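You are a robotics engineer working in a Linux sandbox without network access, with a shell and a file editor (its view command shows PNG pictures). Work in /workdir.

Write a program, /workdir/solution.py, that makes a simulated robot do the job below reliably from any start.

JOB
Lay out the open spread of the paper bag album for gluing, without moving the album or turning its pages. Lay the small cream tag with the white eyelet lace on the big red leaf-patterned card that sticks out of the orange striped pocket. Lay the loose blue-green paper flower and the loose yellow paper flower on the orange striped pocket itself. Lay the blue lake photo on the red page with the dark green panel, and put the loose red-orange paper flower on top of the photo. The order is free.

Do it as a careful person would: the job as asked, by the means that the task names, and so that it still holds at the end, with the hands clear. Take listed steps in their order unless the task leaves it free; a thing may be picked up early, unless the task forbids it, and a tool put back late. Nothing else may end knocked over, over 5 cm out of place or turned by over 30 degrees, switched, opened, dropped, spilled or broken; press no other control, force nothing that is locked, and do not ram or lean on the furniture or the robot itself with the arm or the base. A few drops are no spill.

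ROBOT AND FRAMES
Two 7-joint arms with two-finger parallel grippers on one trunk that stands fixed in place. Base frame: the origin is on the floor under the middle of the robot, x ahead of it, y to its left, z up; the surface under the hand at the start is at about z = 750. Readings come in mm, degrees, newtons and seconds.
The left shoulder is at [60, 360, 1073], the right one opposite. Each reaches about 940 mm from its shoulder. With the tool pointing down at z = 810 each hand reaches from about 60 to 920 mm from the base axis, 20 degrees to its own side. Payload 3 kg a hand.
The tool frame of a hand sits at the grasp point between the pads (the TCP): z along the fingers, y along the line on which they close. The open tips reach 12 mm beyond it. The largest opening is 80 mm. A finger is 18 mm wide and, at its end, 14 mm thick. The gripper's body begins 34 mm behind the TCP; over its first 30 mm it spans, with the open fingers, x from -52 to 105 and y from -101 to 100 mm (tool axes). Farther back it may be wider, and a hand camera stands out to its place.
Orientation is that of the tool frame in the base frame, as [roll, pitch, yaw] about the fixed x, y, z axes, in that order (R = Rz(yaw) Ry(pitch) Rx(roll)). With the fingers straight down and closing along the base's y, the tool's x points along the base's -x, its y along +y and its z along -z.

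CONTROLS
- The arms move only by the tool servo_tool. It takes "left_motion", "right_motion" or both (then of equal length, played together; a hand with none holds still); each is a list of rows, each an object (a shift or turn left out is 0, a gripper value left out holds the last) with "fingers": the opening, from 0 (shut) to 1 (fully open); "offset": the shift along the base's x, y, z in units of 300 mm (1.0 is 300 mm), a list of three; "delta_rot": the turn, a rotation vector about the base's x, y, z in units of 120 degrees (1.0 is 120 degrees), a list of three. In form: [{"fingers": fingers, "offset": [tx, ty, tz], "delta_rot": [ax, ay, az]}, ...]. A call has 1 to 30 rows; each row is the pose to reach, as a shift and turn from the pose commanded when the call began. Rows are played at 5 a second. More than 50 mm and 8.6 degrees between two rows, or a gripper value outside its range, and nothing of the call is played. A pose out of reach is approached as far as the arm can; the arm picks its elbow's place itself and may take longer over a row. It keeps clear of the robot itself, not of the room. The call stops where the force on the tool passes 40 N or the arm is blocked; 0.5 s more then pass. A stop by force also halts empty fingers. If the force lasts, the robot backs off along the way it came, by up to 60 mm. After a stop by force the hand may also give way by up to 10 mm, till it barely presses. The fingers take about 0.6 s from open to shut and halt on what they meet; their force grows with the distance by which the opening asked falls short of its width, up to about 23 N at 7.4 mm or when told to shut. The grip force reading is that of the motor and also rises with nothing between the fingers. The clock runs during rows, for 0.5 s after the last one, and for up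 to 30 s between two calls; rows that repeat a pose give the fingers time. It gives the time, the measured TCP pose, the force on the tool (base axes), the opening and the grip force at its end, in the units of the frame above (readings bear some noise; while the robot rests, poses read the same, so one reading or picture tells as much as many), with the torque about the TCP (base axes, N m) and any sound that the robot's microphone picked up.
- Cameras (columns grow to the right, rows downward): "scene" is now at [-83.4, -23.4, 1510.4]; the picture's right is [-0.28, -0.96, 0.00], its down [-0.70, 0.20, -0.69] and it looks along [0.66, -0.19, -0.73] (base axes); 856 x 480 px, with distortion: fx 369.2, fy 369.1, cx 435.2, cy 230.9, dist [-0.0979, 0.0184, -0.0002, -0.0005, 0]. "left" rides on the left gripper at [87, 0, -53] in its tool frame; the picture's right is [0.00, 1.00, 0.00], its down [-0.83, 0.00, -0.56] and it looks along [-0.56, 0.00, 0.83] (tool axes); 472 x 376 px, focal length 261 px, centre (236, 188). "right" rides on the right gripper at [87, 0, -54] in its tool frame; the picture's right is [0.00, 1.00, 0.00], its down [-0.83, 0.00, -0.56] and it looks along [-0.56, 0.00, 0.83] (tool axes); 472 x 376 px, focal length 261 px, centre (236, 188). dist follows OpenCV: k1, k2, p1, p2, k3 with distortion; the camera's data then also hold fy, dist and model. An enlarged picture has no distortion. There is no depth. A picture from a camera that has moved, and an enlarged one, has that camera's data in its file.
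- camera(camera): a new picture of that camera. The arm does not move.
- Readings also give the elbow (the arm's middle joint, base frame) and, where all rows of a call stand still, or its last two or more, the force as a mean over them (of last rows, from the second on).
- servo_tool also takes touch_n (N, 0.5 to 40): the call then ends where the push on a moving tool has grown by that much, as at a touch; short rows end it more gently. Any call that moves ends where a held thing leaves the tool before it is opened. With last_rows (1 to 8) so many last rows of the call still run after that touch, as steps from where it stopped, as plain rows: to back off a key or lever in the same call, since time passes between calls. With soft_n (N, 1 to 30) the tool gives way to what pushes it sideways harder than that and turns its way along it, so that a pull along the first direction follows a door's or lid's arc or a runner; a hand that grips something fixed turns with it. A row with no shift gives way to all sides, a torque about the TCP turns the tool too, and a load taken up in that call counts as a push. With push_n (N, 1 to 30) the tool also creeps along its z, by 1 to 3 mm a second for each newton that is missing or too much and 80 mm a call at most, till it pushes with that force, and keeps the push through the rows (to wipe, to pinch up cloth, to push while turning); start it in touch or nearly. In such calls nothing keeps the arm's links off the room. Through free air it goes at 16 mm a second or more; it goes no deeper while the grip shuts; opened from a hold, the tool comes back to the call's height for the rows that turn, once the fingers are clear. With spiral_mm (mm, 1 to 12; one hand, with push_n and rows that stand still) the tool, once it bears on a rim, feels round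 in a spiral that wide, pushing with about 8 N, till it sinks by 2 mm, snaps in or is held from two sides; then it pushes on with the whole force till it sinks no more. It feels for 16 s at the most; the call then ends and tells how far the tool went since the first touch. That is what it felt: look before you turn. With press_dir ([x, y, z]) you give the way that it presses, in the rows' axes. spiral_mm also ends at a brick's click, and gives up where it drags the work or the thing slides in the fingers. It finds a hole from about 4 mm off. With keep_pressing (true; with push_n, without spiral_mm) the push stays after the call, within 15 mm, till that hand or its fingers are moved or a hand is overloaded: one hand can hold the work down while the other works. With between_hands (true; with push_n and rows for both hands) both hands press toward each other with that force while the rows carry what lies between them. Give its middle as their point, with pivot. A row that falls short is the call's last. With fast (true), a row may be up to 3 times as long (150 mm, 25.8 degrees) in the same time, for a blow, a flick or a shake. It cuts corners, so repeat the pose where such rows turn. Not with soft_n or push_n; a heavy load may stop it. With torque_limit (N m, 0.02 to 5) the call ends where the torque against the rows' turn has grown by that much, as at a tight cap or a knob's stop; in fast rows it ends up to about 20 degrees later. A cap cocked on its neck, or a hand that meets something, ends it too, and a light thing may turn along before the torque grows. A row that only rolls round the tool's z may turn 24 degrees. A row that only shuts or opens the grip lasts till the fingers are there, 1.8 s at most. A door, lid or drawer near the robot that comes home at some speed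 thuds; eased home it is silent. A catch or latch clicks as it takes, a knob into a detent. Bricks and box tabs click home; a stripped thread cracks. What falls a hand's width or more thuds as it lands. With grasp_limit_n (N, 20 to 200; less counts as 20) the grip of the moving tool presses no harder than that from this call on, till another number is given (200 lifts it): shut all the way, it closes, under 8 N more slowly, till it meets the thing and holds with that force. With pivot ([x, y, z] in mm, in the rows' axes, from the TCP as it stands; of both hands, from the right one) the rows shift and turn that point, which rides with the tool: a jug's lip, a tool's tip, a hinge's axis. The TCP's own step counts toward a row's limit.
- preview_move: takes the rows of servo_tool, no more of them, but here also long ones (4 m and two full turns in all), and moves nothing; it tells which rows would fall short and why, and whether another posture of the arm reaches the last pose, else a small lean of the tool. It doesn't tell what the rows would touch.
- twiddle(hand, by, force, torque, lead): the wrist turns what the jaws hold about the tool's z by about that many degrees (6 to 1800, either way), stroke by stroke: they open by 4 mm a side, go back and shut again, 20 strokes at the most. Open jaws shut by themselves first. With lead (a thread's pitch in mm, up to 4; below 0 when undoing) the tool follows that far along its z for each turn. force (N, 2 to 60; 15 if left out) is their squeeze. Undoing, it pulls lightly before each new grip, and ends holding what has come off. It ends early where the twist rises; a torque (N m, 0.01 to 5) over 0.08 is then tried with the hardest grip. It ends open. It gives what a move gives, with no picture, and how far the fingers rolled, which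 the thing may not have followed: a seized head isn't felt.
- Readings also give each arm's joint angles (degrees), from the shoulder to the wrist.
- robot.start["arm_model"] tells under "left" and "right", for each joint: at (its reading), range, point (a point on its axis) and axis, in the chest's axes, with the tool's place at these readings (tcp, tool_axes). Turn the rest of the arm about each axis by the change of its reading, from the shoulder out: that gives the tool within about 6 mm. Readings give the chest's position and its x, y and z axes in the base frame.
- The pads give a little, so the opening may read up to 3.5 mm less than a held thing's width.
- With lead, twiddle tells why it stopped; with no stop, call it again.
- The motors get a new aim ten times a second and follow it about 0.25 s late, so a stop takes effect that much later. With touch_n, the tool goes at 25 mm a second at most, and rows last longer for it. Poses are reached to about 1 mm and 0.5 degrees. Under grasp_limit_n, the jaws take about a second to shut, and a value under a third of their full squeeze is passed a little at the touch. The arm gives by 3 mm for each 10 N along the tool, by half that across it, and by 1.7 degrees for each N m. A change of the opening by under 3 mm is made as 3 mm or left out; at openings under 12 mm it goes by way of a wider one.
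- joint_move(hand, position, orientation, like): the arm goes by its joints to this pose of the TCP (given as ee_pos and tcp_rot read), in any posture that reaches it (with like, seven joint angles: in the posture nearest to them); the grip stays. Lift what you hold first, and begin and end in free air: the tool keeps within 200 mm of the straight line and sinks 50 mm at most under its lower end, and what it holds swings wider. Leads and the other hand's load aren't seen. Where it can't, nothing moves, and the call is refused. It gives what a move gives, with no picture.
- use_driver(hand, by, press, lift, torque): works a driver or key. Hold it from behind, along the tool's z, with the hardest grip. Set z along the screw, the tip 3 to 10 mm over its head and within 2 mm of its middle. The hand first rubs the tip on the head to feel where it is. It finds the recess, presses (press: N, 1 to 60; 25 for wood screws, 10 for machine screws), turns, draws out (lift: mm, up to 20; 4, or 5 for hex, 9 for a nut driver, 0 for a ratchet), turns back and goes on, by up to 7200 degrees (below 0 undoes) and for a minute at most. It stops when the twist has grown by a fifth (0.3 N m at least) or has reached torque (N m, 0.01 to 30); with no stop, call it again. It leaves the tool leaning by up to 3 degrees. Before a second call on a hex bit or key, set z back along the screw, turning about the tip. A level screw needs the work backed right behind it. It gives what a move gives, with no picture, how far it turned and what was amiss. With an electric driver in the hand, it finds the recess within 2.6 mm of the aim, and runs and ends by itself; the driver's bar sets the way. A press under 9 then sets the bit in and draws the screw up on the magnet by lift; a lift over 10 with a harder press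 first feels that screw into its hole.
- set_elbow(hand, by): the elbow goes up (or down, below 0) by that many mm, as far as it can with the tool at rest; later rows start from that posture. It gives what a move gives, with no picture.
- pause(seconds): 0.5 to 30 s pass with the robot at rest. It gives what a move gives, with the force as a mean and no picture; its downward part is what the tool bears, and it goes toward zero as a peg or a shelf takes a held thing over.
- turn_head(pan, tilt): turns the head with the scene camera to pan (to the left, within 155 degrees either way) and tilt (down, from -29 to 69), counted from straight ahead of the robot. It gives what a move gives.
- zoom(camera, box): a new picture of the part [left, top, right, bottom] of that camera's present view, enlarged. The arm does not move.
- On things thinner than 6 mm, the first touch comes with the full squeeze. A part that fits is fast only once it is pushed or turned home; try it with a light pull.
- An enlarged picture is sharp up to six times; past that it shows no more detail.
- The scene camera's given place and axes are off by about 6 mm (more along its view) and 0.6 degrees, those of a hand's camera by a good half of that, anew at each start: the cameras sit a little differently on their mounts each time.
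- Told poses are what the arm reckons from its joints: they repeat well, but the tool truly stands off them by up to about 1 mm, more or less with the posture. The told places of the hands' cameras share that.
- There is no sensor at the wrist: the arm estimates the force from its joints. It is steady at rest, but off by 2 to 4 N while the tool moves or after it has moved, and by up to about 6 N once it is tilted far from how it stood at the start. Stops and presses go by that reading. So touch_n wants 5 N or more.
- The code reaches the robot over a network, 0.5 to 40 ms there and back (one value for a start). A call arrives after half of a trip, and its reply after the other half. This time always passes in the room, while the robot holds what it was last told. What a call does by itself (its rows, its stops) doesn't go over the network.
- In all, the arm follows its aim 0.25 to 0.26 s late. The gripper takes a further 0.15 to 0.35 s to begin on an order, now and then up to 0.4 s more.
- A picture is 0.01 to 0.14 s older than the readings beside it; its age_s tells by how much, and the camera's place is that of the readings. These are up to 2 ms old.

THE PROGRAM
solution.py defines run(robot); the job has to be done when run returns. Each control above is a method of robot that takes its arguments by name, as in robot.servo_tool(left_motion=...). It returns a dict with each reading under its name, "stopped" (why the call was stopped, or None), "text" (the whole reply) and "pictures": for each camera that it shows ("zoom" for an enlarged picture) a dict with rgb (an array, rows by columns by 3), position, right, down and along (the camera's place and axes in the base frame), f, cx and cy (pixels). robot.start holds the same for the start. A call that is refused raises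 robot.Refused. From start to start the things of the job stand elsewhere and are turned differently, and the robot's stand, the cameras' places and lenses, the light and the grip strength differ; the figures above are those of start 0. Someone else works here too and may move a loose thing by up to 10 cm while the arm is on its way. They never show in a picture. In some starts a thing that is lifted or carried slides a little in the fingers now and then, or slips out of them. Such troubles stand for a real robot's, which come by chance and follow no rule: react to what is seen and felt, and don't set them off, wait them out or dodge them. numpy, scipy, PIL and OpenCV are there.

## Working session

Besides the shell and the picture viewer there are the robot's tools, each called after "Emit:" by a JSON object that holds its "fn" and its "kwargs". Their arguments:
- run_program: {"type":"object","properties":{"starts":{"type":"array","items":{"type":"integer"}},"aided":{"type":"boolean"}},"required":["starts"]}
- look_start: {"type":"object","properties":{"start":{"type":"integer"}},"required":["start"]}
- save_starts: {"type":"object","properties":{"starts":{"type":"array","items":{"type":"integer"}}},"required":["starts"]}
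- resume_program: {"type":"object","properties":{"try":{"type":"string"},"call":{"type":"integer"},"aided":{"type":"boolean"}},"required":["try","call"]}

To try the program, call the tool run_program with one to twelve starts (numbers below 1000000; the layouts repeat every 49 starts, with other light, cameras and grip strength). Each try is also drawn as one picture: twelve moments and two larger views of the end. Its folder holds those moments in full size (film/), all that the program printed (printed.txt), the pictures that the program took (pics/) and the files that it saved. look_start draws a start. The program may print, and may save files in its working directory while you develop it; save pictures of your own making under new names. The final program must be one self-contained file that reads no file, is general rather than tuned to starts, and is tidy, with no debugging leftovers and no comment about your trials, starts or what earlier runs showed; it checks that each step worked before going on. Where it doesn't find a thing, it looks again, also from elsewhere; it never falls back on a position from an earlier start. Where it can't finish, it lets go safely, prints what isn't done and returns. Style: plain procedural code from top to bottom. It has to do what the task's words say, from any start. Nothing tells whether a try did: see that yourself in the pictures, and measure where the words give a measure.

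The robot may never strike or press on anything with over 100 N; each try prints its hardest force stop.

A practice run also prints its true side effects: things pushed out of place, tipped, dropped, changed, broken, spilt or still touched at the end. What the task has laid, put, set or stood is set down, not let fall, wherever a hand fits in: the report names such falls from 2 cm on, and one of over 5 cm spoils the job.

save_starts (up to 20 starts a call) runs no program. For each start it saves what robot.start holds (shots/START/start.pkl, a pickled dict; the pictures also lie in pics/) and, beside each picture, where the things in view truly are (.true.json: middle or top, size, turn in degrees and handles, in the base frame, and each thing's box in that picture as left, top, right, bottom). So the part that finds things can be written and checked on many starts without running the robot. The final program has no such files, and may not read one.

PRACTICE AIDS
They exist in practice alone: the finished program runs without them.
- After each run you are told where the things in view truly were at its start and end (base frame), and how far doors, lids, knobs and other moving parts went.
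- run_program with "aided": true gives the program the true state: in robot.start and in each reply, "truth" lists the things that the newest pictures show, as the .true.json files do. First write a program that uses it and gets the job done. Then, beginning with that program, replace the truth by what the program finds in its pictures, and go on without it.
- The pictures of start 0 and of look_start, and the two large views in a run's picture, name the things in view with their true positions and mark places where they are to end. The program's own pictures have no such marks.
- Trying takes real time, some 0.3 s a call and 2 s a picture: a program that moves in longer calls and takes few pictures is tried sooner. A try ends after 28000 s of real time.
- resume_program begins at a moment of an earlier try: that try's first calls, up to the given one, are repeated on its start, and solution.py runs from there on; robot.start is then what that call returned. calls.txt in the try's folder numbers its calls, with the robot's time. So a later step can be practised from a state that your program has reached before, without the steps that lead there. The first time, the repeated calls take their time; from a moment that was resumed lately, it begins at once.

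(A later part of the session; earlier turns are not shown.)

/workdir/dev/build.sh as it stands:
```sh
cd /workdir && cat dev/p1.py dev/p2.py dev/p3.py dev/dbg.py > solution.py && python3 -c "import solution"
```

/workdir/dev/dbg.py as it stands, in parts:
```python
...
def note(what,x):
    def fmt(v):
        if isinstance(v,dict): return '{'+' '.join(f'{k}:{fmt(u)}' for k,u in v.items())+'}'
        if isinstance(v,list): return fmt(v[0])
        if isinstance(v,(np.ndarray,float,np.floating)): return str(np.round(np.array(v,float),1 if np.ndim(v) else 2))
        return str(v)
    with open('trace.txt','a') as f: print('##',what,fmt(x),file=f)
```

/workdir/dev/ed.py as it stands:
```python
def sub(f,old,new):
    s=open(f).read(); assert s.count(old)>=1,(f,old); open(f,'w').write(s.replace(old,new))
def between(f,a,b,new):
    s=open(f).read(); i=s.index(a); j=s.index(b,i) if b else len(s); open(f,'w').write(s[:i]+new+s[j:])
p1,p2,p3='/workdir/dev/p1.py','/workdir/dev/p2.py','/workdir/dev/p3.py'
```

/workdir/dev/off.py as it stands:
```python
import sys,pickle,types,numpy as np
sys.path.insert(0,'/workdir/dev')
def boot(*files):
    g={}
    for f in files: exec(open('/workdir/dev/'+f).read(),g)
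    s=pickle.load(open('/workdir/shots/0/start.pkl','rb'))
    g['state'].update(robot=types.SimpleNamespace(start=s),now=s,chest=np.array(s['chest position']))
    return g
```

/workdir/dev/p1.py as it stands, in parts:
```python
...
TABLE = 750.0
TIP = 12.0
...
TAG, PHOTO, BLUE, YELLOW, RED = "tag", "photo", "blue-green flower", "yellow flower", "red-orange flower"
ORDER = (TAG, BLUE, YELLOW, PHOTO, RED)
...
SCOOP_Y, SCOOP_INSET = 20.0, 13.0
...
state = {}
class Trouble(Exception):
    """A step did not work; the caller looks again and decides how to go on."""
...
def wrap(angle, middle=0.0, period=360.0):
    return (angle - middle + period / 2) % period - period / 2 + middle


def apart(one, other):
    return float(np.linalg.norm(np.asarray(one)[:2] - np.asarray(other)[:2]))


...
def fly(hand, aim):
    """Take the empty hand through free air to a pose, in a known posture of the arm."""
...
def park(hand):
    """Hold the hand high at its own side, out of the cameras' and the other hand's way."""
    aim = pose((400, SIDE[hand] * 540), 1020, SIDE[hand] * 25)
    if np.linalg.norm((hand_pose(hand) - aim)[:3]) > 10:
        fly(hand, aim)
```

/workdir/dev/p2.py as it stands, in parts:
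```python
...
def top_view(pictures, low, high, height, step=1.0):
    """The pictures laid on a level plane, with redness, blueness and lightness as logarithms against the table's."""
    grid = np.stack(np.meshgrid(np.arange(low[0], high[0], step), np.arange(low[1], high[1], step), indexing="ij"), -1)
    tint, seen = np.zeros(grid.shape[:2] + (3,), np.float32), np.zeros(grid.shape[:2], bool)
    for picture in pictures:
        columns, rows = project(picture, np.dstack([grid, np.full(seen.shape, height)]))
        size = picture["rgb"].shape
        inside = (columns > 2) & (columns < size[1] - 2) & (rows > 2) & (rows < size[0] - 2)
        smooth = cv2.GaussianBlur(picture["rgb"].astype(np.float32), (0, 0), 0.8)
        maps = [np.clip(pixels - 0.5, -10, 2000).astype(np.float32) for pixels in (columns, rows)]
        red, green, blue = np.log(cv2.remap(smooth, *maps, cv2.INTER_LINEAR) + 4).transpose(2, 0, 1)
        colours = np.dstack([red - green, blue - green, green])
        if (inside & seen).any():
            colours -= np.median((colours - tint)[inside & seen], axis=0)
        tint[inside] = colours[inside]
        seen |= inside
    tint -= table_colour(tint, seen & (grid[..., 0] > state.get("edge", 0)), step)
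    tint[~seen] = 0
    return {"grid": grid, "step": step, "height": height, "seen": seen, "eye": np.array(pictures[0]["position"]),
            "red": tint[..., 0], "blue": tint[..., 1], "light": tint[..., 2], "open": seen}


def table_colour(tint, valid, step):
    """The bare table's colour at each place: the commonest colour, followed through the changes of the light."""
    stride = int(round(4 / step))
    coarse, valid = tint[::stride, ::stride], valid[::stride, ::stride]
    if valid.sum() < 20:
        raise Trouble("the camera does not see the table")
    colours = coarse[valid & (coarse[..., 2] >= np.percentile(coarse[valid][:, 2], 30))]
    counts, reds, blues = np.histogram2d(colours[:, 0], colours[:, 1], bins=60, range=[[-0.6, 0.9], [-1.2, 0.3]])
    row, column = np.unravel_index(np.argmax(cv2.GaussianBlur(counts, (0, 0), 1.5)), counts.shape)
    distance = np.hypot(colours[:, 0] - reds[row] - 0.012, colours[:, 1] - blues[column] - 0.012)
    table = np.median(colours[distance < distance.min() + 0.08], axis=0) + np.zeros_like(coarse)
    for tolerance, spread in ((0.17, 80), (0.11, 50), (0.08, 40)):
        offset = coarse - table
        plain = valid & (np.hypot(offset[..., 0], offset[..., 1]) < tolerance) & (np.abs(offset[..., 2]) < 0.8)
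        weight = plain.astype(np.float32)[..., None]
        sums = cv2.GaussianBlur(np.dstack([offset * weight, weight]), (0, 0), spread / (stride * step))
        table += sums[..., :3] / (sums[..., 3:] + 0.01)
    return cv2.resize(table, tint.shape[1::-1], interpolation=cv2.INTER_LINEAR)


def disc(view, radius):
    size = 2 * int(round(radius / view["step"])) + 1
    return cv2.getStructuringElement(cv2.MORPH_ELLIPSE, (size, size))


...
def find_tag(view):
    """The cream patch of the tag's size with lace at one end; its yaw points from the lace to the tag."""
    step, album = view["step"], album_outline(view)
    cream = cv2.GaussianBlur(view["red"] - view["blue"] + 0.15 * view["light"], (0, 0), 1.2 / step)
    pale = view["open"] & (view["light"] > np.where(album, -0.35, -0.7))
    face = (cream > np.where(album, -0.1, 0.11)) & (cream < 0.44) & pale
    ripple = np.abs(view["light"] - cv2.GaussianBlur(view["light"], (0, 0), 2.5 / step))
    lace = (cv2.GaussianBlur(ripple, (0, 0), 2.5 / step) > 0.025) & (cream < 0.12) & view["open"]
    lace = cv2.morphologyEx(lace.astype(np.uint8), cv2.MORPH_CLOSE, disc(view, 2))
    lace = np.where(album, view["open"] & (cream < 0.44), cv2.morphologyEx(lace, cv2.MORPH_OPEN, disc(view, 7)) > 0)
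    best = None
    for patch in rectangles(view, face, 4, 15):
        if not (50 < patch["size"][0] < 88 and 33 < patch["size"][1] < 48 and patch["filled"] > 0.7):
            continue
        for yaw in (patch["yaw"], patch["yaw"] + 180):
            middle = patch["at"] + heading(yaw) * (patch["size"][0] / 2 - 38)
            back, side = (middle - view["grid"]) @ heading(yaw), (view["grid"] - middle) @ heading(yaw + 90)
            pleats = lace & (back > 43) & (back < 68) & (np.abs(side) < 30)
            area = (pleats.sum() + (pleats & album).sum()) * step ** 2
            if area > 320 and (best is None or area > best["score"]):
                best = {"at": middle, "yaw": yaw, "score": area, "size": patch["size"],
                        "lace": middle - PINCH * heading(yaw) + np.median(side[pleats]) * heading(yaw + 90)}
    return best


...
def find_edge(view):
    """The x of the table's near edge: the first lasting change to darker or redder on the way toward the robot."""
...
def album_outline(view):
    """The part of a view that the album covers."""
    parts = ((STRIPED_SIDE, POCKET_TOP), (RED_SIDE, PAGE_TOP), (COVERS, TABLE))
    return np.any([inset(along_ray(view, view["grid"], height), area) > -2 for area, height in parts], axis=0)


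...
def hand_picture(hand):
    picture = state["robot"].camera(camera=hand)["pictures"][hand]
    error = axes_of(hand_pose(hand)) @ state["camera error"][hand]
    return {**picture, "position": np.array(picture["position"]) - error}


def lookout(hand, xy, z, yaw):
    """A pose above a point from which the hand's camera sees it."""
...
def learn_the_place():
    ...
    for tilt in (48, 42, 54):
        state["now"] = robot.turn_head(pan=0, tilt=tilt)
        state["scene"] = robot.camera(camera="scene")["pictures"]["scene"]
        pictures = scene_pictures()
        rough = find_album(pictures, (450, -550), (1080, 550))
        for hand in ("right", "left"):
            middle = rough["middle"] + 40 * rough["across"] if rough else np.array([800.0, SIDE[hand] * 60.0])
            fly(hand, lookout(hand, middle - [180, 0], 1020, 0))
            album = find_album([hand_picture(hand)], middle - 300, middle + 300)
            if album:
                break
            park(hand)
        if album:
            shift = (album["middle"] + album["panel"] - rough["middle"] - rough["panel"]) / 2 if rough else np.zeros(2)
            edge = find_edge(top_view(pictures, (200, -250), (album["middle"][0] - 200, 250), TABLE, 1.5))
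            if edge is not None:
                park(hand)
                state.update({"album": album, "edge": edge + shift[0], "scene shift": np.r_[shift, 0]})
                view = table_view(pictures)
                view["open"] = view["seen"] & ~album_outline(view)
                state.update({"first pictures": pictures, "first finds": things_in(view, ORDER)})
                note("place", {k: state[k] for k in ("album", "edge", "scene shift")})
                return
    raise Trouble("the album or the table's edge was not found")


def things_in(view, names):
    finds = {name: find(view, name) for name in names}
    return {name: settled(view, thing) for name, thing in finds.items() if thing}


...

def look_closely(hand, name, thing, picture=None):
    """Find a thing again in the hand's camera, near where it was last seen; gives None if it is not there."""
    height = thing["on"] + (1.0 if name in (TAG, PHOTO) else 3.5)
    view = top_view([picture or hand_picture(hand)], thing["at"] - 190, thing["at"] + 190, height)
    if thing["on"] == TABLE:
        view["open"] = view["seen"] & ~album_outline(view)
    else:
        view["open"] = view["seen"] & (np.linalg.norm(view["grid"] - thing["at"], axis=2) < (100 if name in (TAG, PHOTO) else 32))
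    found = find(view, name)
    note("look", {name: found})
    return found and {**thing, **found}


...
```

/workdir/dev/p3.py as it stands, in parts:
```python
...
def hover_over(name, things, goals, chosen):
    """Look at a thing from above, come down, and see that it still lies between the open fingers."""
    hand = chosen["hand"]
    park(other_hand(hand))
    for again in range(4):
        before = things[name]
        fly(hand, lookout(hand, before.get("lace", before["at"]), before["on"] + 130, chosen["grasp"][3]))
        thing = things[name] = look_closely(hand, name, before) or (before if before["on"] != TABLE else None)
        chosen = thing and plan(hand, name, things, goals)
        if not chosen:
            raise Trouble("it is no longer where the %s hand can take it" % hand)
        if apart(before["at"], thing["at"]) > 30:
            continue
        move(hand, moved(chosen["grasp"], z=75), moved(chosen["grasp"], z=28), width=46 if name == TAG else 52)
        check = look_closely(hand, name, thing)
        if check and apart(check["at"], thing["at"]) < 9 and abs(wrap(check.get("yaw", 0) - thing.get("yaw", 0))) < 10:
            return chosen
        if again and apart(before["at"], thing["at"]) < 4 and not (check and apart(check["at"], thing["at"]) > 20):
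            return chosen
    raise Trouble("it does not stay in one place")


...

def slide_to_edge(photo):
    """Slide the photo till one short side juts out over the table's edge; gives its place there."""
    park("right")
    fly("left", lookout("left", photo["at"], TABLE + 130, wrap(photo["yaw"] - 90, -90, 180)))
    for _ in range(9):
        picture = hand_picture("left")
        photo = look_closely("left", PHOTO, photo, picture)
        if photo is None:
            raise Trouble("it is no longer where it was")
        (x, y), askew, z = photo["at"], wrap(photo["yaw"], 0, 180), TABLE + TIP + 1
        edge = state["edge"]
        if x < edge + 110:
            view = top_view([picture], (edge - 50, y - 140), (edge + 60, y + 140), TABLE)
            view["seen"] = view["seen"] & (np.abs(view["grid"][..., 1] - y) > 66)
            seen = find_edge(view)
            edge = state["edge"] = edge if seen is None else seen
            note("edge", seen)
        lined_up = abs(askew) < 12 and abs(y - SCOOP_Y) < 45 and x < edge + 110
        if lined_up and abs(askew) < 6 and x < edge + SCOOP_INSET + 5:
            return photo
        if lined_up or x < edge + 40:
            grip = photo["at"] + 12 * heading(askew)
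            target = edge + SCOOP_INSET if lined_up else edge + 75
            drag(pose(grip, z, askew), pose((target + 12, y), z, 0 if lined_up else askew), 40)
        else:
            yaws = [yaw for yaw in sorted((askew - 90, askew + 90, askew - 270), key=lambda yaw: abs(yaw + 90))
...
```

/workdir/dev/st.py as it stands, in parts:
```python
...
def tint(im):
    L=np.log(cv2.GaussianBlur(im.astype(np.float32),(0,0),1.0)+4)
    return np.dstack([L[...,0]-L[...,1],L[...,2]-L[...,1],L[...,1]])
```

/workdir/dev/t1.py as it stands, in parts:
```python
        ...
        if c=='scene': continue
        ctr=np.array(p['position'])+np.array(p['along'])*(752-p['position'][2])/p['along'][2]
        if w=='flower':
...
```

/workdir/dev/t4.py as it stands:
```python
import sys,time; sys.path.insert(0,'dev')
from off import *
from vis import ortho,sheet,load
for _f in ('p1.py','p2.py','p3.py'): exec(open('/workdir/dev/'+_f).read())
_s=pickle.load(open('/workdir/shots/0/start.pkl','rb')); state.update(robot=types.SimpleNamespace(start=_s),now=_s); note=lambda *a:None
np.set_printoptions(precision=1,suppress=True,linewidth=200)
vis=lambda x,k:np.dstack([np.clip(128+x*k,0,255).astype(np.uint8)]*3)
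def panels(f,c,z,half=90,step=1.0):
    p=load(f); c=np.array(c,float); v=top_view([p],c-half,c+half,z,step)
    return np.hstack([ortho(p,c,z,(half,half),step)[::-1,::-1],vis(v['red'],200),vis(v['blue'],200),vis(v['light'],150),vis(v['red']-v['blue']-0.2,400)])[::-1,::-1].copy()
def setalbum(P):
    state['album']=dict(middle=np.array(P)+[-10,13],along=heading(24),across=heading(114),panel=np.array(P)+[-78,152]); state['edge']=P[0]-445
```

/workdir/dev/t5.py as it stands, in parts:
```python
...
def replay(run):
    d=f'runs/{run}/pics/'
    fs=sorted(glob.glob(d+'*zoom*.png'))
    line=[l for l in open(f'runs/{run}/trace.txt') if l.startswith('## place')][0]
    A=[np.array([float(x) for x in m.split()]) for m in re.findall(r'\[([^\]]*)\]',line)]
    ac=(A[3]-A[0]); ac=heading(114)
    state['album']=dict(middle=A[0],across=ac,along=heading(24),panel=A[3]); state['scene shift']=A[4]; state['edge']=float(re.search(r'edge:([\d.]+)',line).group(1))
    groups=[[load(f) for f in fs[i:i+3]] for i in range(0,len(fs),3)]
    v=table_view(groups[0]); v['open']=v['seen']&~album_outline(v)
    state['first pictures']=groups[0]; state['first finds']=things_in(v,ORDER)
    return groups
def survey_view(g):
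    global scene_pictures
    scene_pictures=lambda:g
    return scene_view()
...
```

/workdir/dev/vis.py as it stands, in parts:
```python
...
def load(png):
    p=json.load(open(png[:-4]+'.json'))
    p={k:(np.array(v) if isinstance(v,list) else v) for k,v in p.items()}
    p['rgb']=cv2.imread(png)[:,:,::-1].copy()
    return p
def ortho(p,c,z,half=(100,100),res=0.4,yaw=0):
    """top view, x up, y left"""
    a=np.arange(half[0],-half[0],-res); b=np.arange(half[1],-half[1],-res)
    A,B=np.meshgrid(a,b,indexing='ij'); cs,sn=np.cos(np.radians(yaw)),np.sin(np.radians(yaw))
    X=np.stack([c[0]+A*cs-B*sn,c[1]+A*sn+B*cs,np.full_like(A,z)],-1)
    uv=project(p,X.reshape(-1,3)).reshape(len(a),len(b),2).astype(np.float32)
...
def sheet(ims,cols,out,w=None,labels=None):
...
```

```bash
cd /workdir && cat > dev/t8.py <<'E'
exec(open('/workdir/dev/t4.py').read())
import glob
def tagpanels(f,c,z=751,half=80):
    p=load(f); c=np.array(c,float); v=top_view([p],c-half,c+half,z); print(f,find_tag(v))
    cream=cv2.GaussianBlur(v["red"] - v["blue"] + 0.15 * v["light"], (0, 0), 1.2)
    ripple = cv2.GaussianBlur(np.abs(v["light"] - cv2.GaussianBlur(v["light"], (0, 0), 2.5)),(0,0),2.5)
    face=(cream>0.11)&(cream<0.44)&(v['light']>-0.7)
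    return np.hstack([ortho(p,c,z,(half,half),1)[::-1,::-1],vis(cream-0.11,500),vis(v['light'],150),vis(ripple-0.025,3000),vis(face*1.0,100)])[::-1,::-1].copy()
if __name__=='__main__':
    setalbum(eval(sys.argv[1])); c=eval(sys.argv[2])
    sheet([tagpanels(f,c) for f in sys.argv[3:]],1,'tmp/s.png',1000)
E
d=runs/019_start6/pics; python3 dev/t8.py "(860,-33)" "(445,-60)" $d/030_right.png $d/033_right.png $d/036_right.png 2>&1 | cut -c1-150
```

```text
runs/019_start6/pics/030_right.png {'at': array([451. , -81.6]), 'yaw': -71.56505012512207, 'score': np.float64(1213.0), 'size': array([59.1, 40.2]), 
runs/019_start6/pics/033_right.png {'at': array([450.6, -57.8]), 'yaw': -71.56505012512207, 'score': np.float64(1247.0), 'size': array([55.3, 39.8]), 
runs/019_start6/pics/036_right.png {'at': array([454.1, -71. ]), 'yaw': -74.05460453033447, 'score': np.float64(1132.0), 'size': array([65.9, 39.4]), 
```

View /workdir/tmp/s.png

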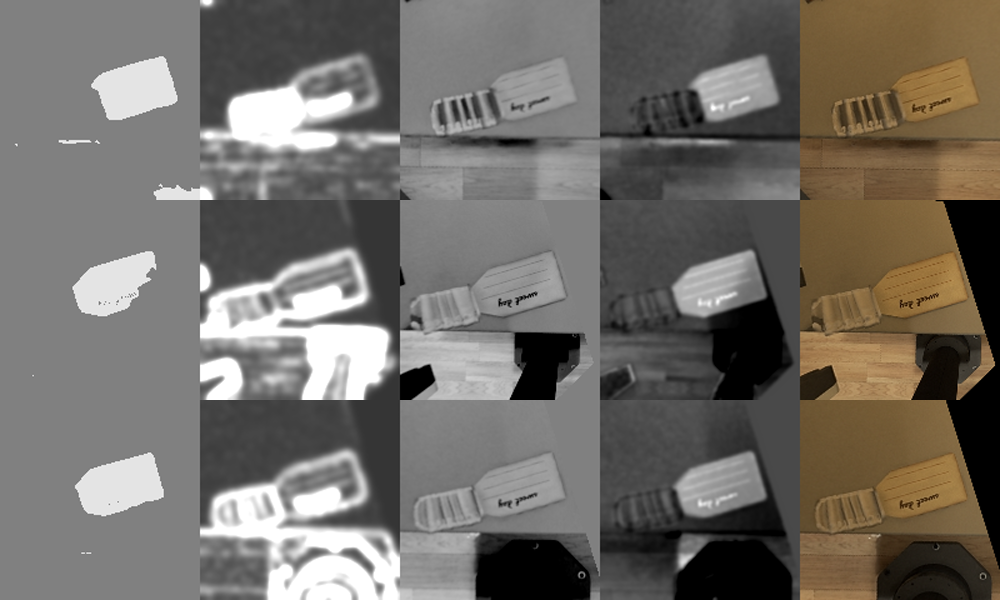

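```bash
cd /workdir && python3 - <<'E'
exec(open('dev/ed.py').read())
sub(p2,"face = (cream > np.where(album, -0.1, 0.11)) & (cream < 0.44) & pale","face = np.where(album, (cream > -0.1) & (cream < 0.44), (cream > 0.11) & (cream < 0.75)) & pale")
E
cat > dev/t9.py <<'E'
exec(open('/workdir/dev/t5.py').read().split("if __name__")[0])
# all tag looks of the given runs
for run in sys.argv[1:]:
    G=replay(run); t=state['first finds'].get(TAG); o=[]
    for f in sorted(glob.glob(f'runs/{run}/pics/*.png')):
        if 'zoom' in f or 'scene' in f or '000_' in f: continue
        p=load(f)
        if int(f.split('/')[-1][:3])<62 and np.linalg.norm(np.array(p['position'][:2])-t['lace'])<100 and p['position'][2]<950:
            r=look_closely('right',TAG,t,p); o.append(f.split('/')[-1][:3]+(f" {r['at']} {r['yaw']:.0f} {r['size']}" if r else ' None'))
    print(run,*o,sep=' | ')
E
python3 dev/t9.py 019_start6 019_start15 019_start4 019_start9 018_start5 018_start11 018_start1; python3 dev/t1.py | grep -o 'scene.\{28\}' | tr '\n' '|'
```

```text
019_start6 | 014 None | 021 None | 030 [451.2 -81.5] -72 [58.8 39.8] | 033 [446.6 -57.8] -45 [52.3 38.9] | 036 None | 044 [ 365.7 -194. ] 133 [60.6 46.7] | 047 None | 050 None | 058 [451.3 -81.1] -73 [58.9 39.7] | 061 [452.5 -84. ] -74 [55.1 41.3]
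019_start15 | 021 None | 030 [ 496.1 -145.6] 242 [64.1 39.1] | 032 [ 500.3 -138. ] 243 [56.3 38. ]
019_start4 | 031 [ 525.6 -118. ] -45 [59.4 40.3] | 033 [ 525.6 -119. ] -45 [55.9 40.3] | 053 None | 056 None | 059 None
019_start9 | 030 [ 515.7 -219.4] 86 [60.9 40.3] | 033 [ 516.2 -218.8] 90 [55. 42.]
018_start5 | 017 [ 460.5 -388.5] 153 [62.6 42. ] | 019 None | 028 [ 461.4 -388.7] 153 [61.7 41.6] | 030 None | 039 [ 460.5 -388.5] 153 [62.2 42. ] | 041 None | 050 [ 460.6 -388.3] 153 [62.2 41.6] | 052 None | 061 [ 460.9 -388.7] 153 [61.7 42. ]
018_start11 | 017 [ 356.6 -386.9] -66 [59.2 40.8] | 020 [ 356.1 -386. ] -65 [55.  40.9]
018_start1 | 017 [ 531.4 -366.4] 21 [61.5 41.8] | 019 [ 537.8 -363.7] 20 [59.5 43.8]
scene t[ 2.3 -8.1]895.50 b[ 6.  -|scene t[ 0.6 14.9]855.00 b[ 3.2 1|scene NO tag b[17.   6.2]0.99 y[1|scene t[-2.3 -0.5]913.50 b[-4.5 -|scene NO tag b[5.8 7.2]0.64 y[1.3|scene t[4.7 3.9]922.50 b[6.2 4.2]|scene NO tag b[0.5 2. ]0.99 y[1.2|scene t[-6.5 -0.5]882.00 b[-2.  -|scene t[ 10.4 -14.9]924.75 b[ 9.3|scene t[-2.9 -3.2]873.00 b[ 0.5 -|
```

```bash
cd /workdir && grep '## place' runs/019_start6/trace.txt | cut -c90-; python3 - <<'E'
exec(open('/workdir/dev/t5.py').read().split("if __name__")[0])
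exec(open('/workdir/dev/t8.py').read().split("if __name__")[0])
replay('019_start6'); d='runs/019_start6/pics/'
sheet([tagpanels(d+f+'_right.png',(460,-83),751,190) for f in ('036','044')],1,'tmp/s.png',1300)
E
```

```text
.7]} edge:425.56 scene shift:[13.3 -4.2  0. ]}
runs/019_start6/pics/036_right.png None
runs/019_start6/pics/044_right.png {'at': array([451.7, -81.8]), 'yaw': -73.30075645446777, 'score': np.float64(1180.0), 'size': array([59.3, 39.9]), 'lace': array([430.1, -31.9])}
```

View /workdir/tmp/s.png

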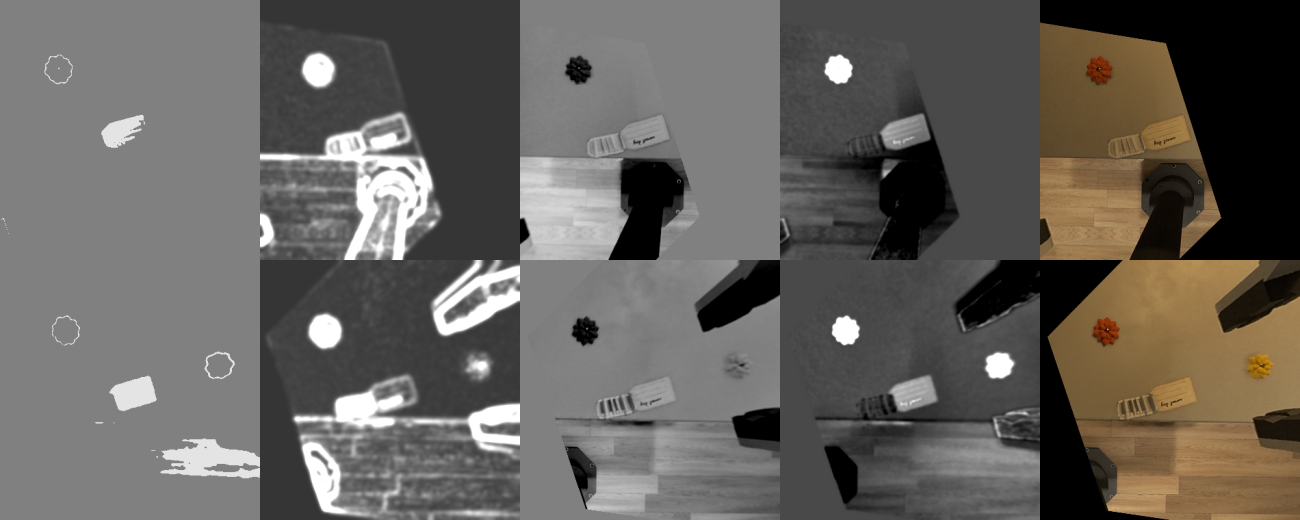

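```bash
cd /workdir && python3 - <<'E'
exec(open('dev/ed.py').read())
sub(p2,"face = np.where(album, (cream > -0.1) & (cream < 0.44), (cream > 0.11) & (cream < 0.75)) & pale","face = (cream > np.where(album, -0.1, 0.11)) & (cream < 0.5) & pale")
sub(p2,"for tolerance, spread in ((0.17, 80), (0.11, 50), (0.08, 40)):","for tolerance, spread in ((0.09, 90), (0.09, 90), (0.08, 70), (0.08, 50), (0.07, 40)):")
sub(p2,'''"light": tint[..., 2], "open": seen}''','''"light": tint[..., 2],
            "open": seen & (grid[..., 0] > state.get("edge", 0) - 55)}''')
sub(p2,'''view["open"] = view["seen"] & ~album_outline(view)''','''view["open"] &= ~album_outline(view)''')
sub(p2,'''view["open"] = view["seen"] & (np.linalg.norm(view["grid"] - thing["at"], axis=2) < (100 if name in (TAG, PHOTO) else 32))''','''view["open"] &= np.linalg.norm(view["grid"] - thing["at"], axis=2) < (100 if name in (TAG, PHOTO) else 32)''')
sub(p2,'''def look_closely(hand, name, thing, picture=None):''','''def look_closely(hand, name, thing):''')
sub(p2,'[picture or hand_picture(hand)]','[hand_picture(hand)]')
open(p2,'a').write('''def measure_edge():
    """Look at the table's front from outside it, where the photo is to be taken."""
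    for ahead, aside in ((25, 0), (5, 60), (40, -60)):
        edge = state["edge"]
        fly("left", lookout("left", np.array([edge + ahead, SCOOP_Y + aside]), TABLE + 130, 0))
        seen = find_edge(top_view([hand_picture("left")], (edge - 50, SCOOP_Y - 130), (edge + 45, SCOOP_Y + 130), TABLE))
        note("edge", seen)
        if seen is not None:
            state["edge"] = seen
            return seen
    raise Trouble("the table's edge was not seen from close by")


''')
between(p3,'def slide_to_edge(','        lined_up = ','''def slide_to_edge(photo):
    """Slide the photo till one short side juts out over the table's edge; gives its place there."""
    park("right")
    edge = measure_edge()
    fly("left", lookout("left", photo["at"], TABLE + 130, wrap(photo["yaw"] - 90, -90, 180)))
    for _ in range(9):
        photo = look_closely("left", PHOTO, photo)
        if photo is None:
            raise Trouble("it is no longer where it was")
        (x, y), askew, z = photo["at"], wrap(photo["yaw"], 0, 180), TABLE + TIP + 0.5
''')
E
sh dev/build.sh
cat > dev/t9.py <<'E'
exec(open('/workdir/dev/t5.py').read().split("if __name__")[0])
for run in sys.argv[1:]:
    G=replay(run); t=state['first finds'].get(TAG); o=[]
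    o.append(''.join(n[0] for n in state['first finds'])+' last:'+''.join(f"{n[0]}{int(x['on'])-750} " for n,x in things_in(survey_view(G[-1]),ORDER).items()))
    for f in sorted(glob.glob(f'runs/{run}/pics/*.png')):
        if 'zoom' in f or 'scene' in f or '000_' in f: continue
        p=load(f); hand_picture=lambda h:p
        if (26 if run>'019' else 0)<int(f.split('/')[-1][:3])<52 and np.linalg.norm(np.array(p['position'][:2])-t['lace'])<100 and p['position'][2]<950:
            r=look_closely('right',TAG,t); o.append(f.split('/')[-1][:3]+(f" {np.round(r['at'])} {r['yaw']:.0f} {r['size'][0]:.0f}" if r else ' None'))
    print(run,*o,sep=' | ')
E
python3 dev/t9.py 019_start6 019_start15 019_start4 019_start9 018_start5 018_start11 018_start1; python3 dev/t1.py | grep -c NO;  python3 dev/t1.py | grep -o 'NO [a-z]*' | tr '\n' ' '
```

```text
019_start6 | tbypr last:t35 b38 y38 p18 r18  | 030 [451. -82.] -74 60 | 033 [447. -58.] -45 53 | 036 None | 044 [452. -82.] -73 60 | 047 [446. -56.] -45 50 | 050 [448. -58.] -51 50
019_start15 | tbypr last:t35 b38 y38 p18 r18  | 030 [ 496. -146.] 242 64 | 032 [ 500. -138.] 243 56
019_start4 | tbypr last:t35 b38 y38 p18 r18  | 031 [ 526. -118.] -45 59 | 033 [ 526. -119.] -45 56
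019_start9 | tbypr last:t35 b38 y38 p18 r18  | 030 [ 516. -219.] 85 61 | 033 [ 516. -219.] 90 55
018_start5 | tbypr last:t0 b38 y38 p18 r18  | 017 [ 461. -388.] 153 63 | 019 None | 028 [ 461. -389.] 153 62 | 030 None | 039 [ 461. -388.] 153 63 | 041 None | 050 [ 461. -388.] 153 62
018_start11 | tbypr last:t35 b38 y38 p18 r18  | 017 [ 357. -387.] -66 59 | 020 [ 356. -386.] -65 55
018_start1 | tbypr last:t35 b38 y38 p18 r18  | 017 [ 531. -366.] 21 62 | 019 [ 538. -364.] 20 60
5
NO tag NO photo NO tag NO tag NO photo 
```

```bash
cd /workdir && python3 - <<'E'
exec(open('dev/ed.py').read())
sub(p2,"face = (cream > np.where(album, -0.1, 0.11)) & (cream < 0.5) & pale",'''creamier = cv2.morphologyEx(cream, cv2.MORPH_TOPHAT, disc(view, 28)) > 0.125
    face = np.where(album, cream > -0.1, creamier) & (cream < 0.5) & pale''')
E
python3 dev/t9.py 019_start6 019_start15 019_start4 019_start9 018_start5 018_start11 018_start1 017_start0;  python3 dev/t1.py | grep -o ' tag\[[^]]*\][^[]*\[[^]]*\]\|NO [a-zA-Z]*\|scene t[^b]*' | tr '\n' ' '
```

```text
019_start6 | tbypr last:t35 b38 y38 p18 r18  | 030 [451. -82.] -73 60 | 033 [450. -56.] -72 53 | 036 [454. -71.] -72 67 | 044 [451. -82.] -72 60 | 047 [447. -58.] -45 53 | 050 [455. -72.] -72 67
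019_start15 | tbypr last:t35 b38 y38 p18 r18  | 030 [ 496. -145.] 243 64 | 032 [ 500. -138.] 243 55
019_start4 | tbypr last:t35 b38 y38 p18 r18  | 031 [ 525. -118.] -45 59 | 033 [ 525. -119.] -45 55
019_start9 | tbypr last:t35 b38 y38 p18 r18  | 030 [ 516. -220.] 86 60 | 033 [ 516. -219.] 87 55
018_start5 | tbypr last:t0 b38 y38 p18 r18  | 017 [ 461. -389.] 153 62 | 019 None | 028 [ 461. -389.] 153 62 | 030 None | 039 [ 461. -388.] 153 63 | 041 None | 050 [ 461. -388.] 153 62
018_start11 | tbypr last:t35 b38 y38 p18 r18  | 017 [ 356. -386.] -63 58 | 020 [ 356. -385.] -65 54
018_start1 | tbypr last:t35 b38 y38 p18 r18  | 017 [ 531. -366.] 21 61 | 019 [ 537. -364.] 21 58
017_start0 | tbypr last:t35 b38 y38 p18 r18 
 tag[-0.3  1.5] 1 942 [63.3 41.6] scene t[ 2.2 -8.1]897.75   tag[0.9 2.7] -0 918 [62.9 41.1] scene t[ 0.6 14.9]850.50   tag[ 1.1 -0.1] 3 924 [62.2 41. ] NO tag  tag[-0.8  0.4] 0 946 [71.6 42. ] scene t[-1.7 -0.8]911.25  NO photo  tag[-1.1 -2. ] 0 925 [62.6 40.3] scene t[254.4 764.5]749.25   tag[2.8 1.8] 0 961 [61.6 40.4] scene t[4.4 3.9]920.25   tag[-0.8  0.7] 0 952 [61.6 40.4] NO tag  tag[1. 1.] 1 866 [69. 40.] scene t[-6.5 -0.5]882.00   tag[-0.4  4.3] -1 968 [61.1 39.6] scene t[ 10.4 -14.9]924.75  NO photo  tag[-2.2 -1.3] 1 905 [68.5 40.1] scene t[-2.6 -3.5]870.75  
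```

```bash
cd /workdir && python3 - <<'E'
exec(open('/workdir/dev/t4.py').read())
data,T=pickle.load(open('runs/011_start8/data.pkl','rb'))
P=np.array([x for x in T if x['name']=="striped album page"][0]['centre'][:2]); setalbum(P)
z=[p for w,c,p in data if w=='zoom']; v=top_view(z,(280,-620),(1000,650),750,1.5); r=find_tag(v); print(P,r)
g=v['grid']; m=(np.abs(g[...,0]-r['at'][0])<130)&(np.abs(g[...,1]-r['at'][1])<130)
a=np.flatnonzero(m.any(1)); c=np.flatnonzero(m.any(0)); S=np.s_[a[0]:a[-1],c[0]:c[-1]]
cream=v['red']-v['blue']+.15*v['light']
sheet([np.hstack([vis(v['light'][S],150),vis(cream[S]-.11,500)])[::-1,::-1].copy()],1,'tmp/s.png',700)
E
```

```text
[810. -33.] {'at': array([696.4, 599.5]), 'yaw': 188.1301031112671, 'score': np.float64(749.25), 'size': array([50.9, 37.5]), 'lace': array([748.2, 618.8])}
```

View /workdir/tmp/s.png

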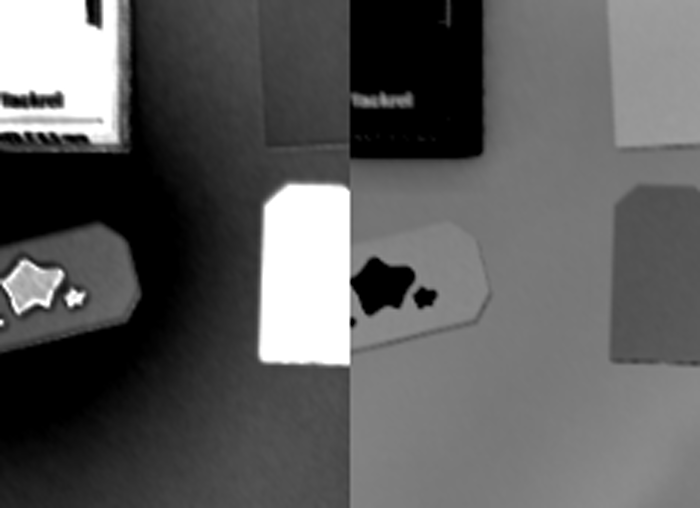

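```bash
cd /workdir && python3 - <<'E'
exec(open('dev/ed.py').read())
sub(p2,'50 < patch["size"][0] < 88 and 33 < patch["size"][1] < 48','53 < patch["size"][0] < 84 and 35 < patch["size"][1] < 48')
sub(p3,'''        check = look_closely(hand, name, thing)
        if check and apart(check["at"], thing["at"]) < 9 and abs(wrap(check.get("yaw", 0) - thing.get("yaw", 0))) < 10:
            return chosen
        if again and apart(before["at"], thing["at"]) < 4 and not (check and apart(check["at"], thing["at"]) > 20):
            return chosen
''','''        if again and apart(before["at"], thing["at"]) < 5:
            return chosen
        check = look_closely(hand, name, thing)
        if check and apart(check["at"], thing["at"]) < 9 and abs(wrap(check.get("yaw", 0) - thing.get("yaw", 0))) < 10:
            return chosen
''')
E
sh dev/build.sh
```

```text
(no output)
```

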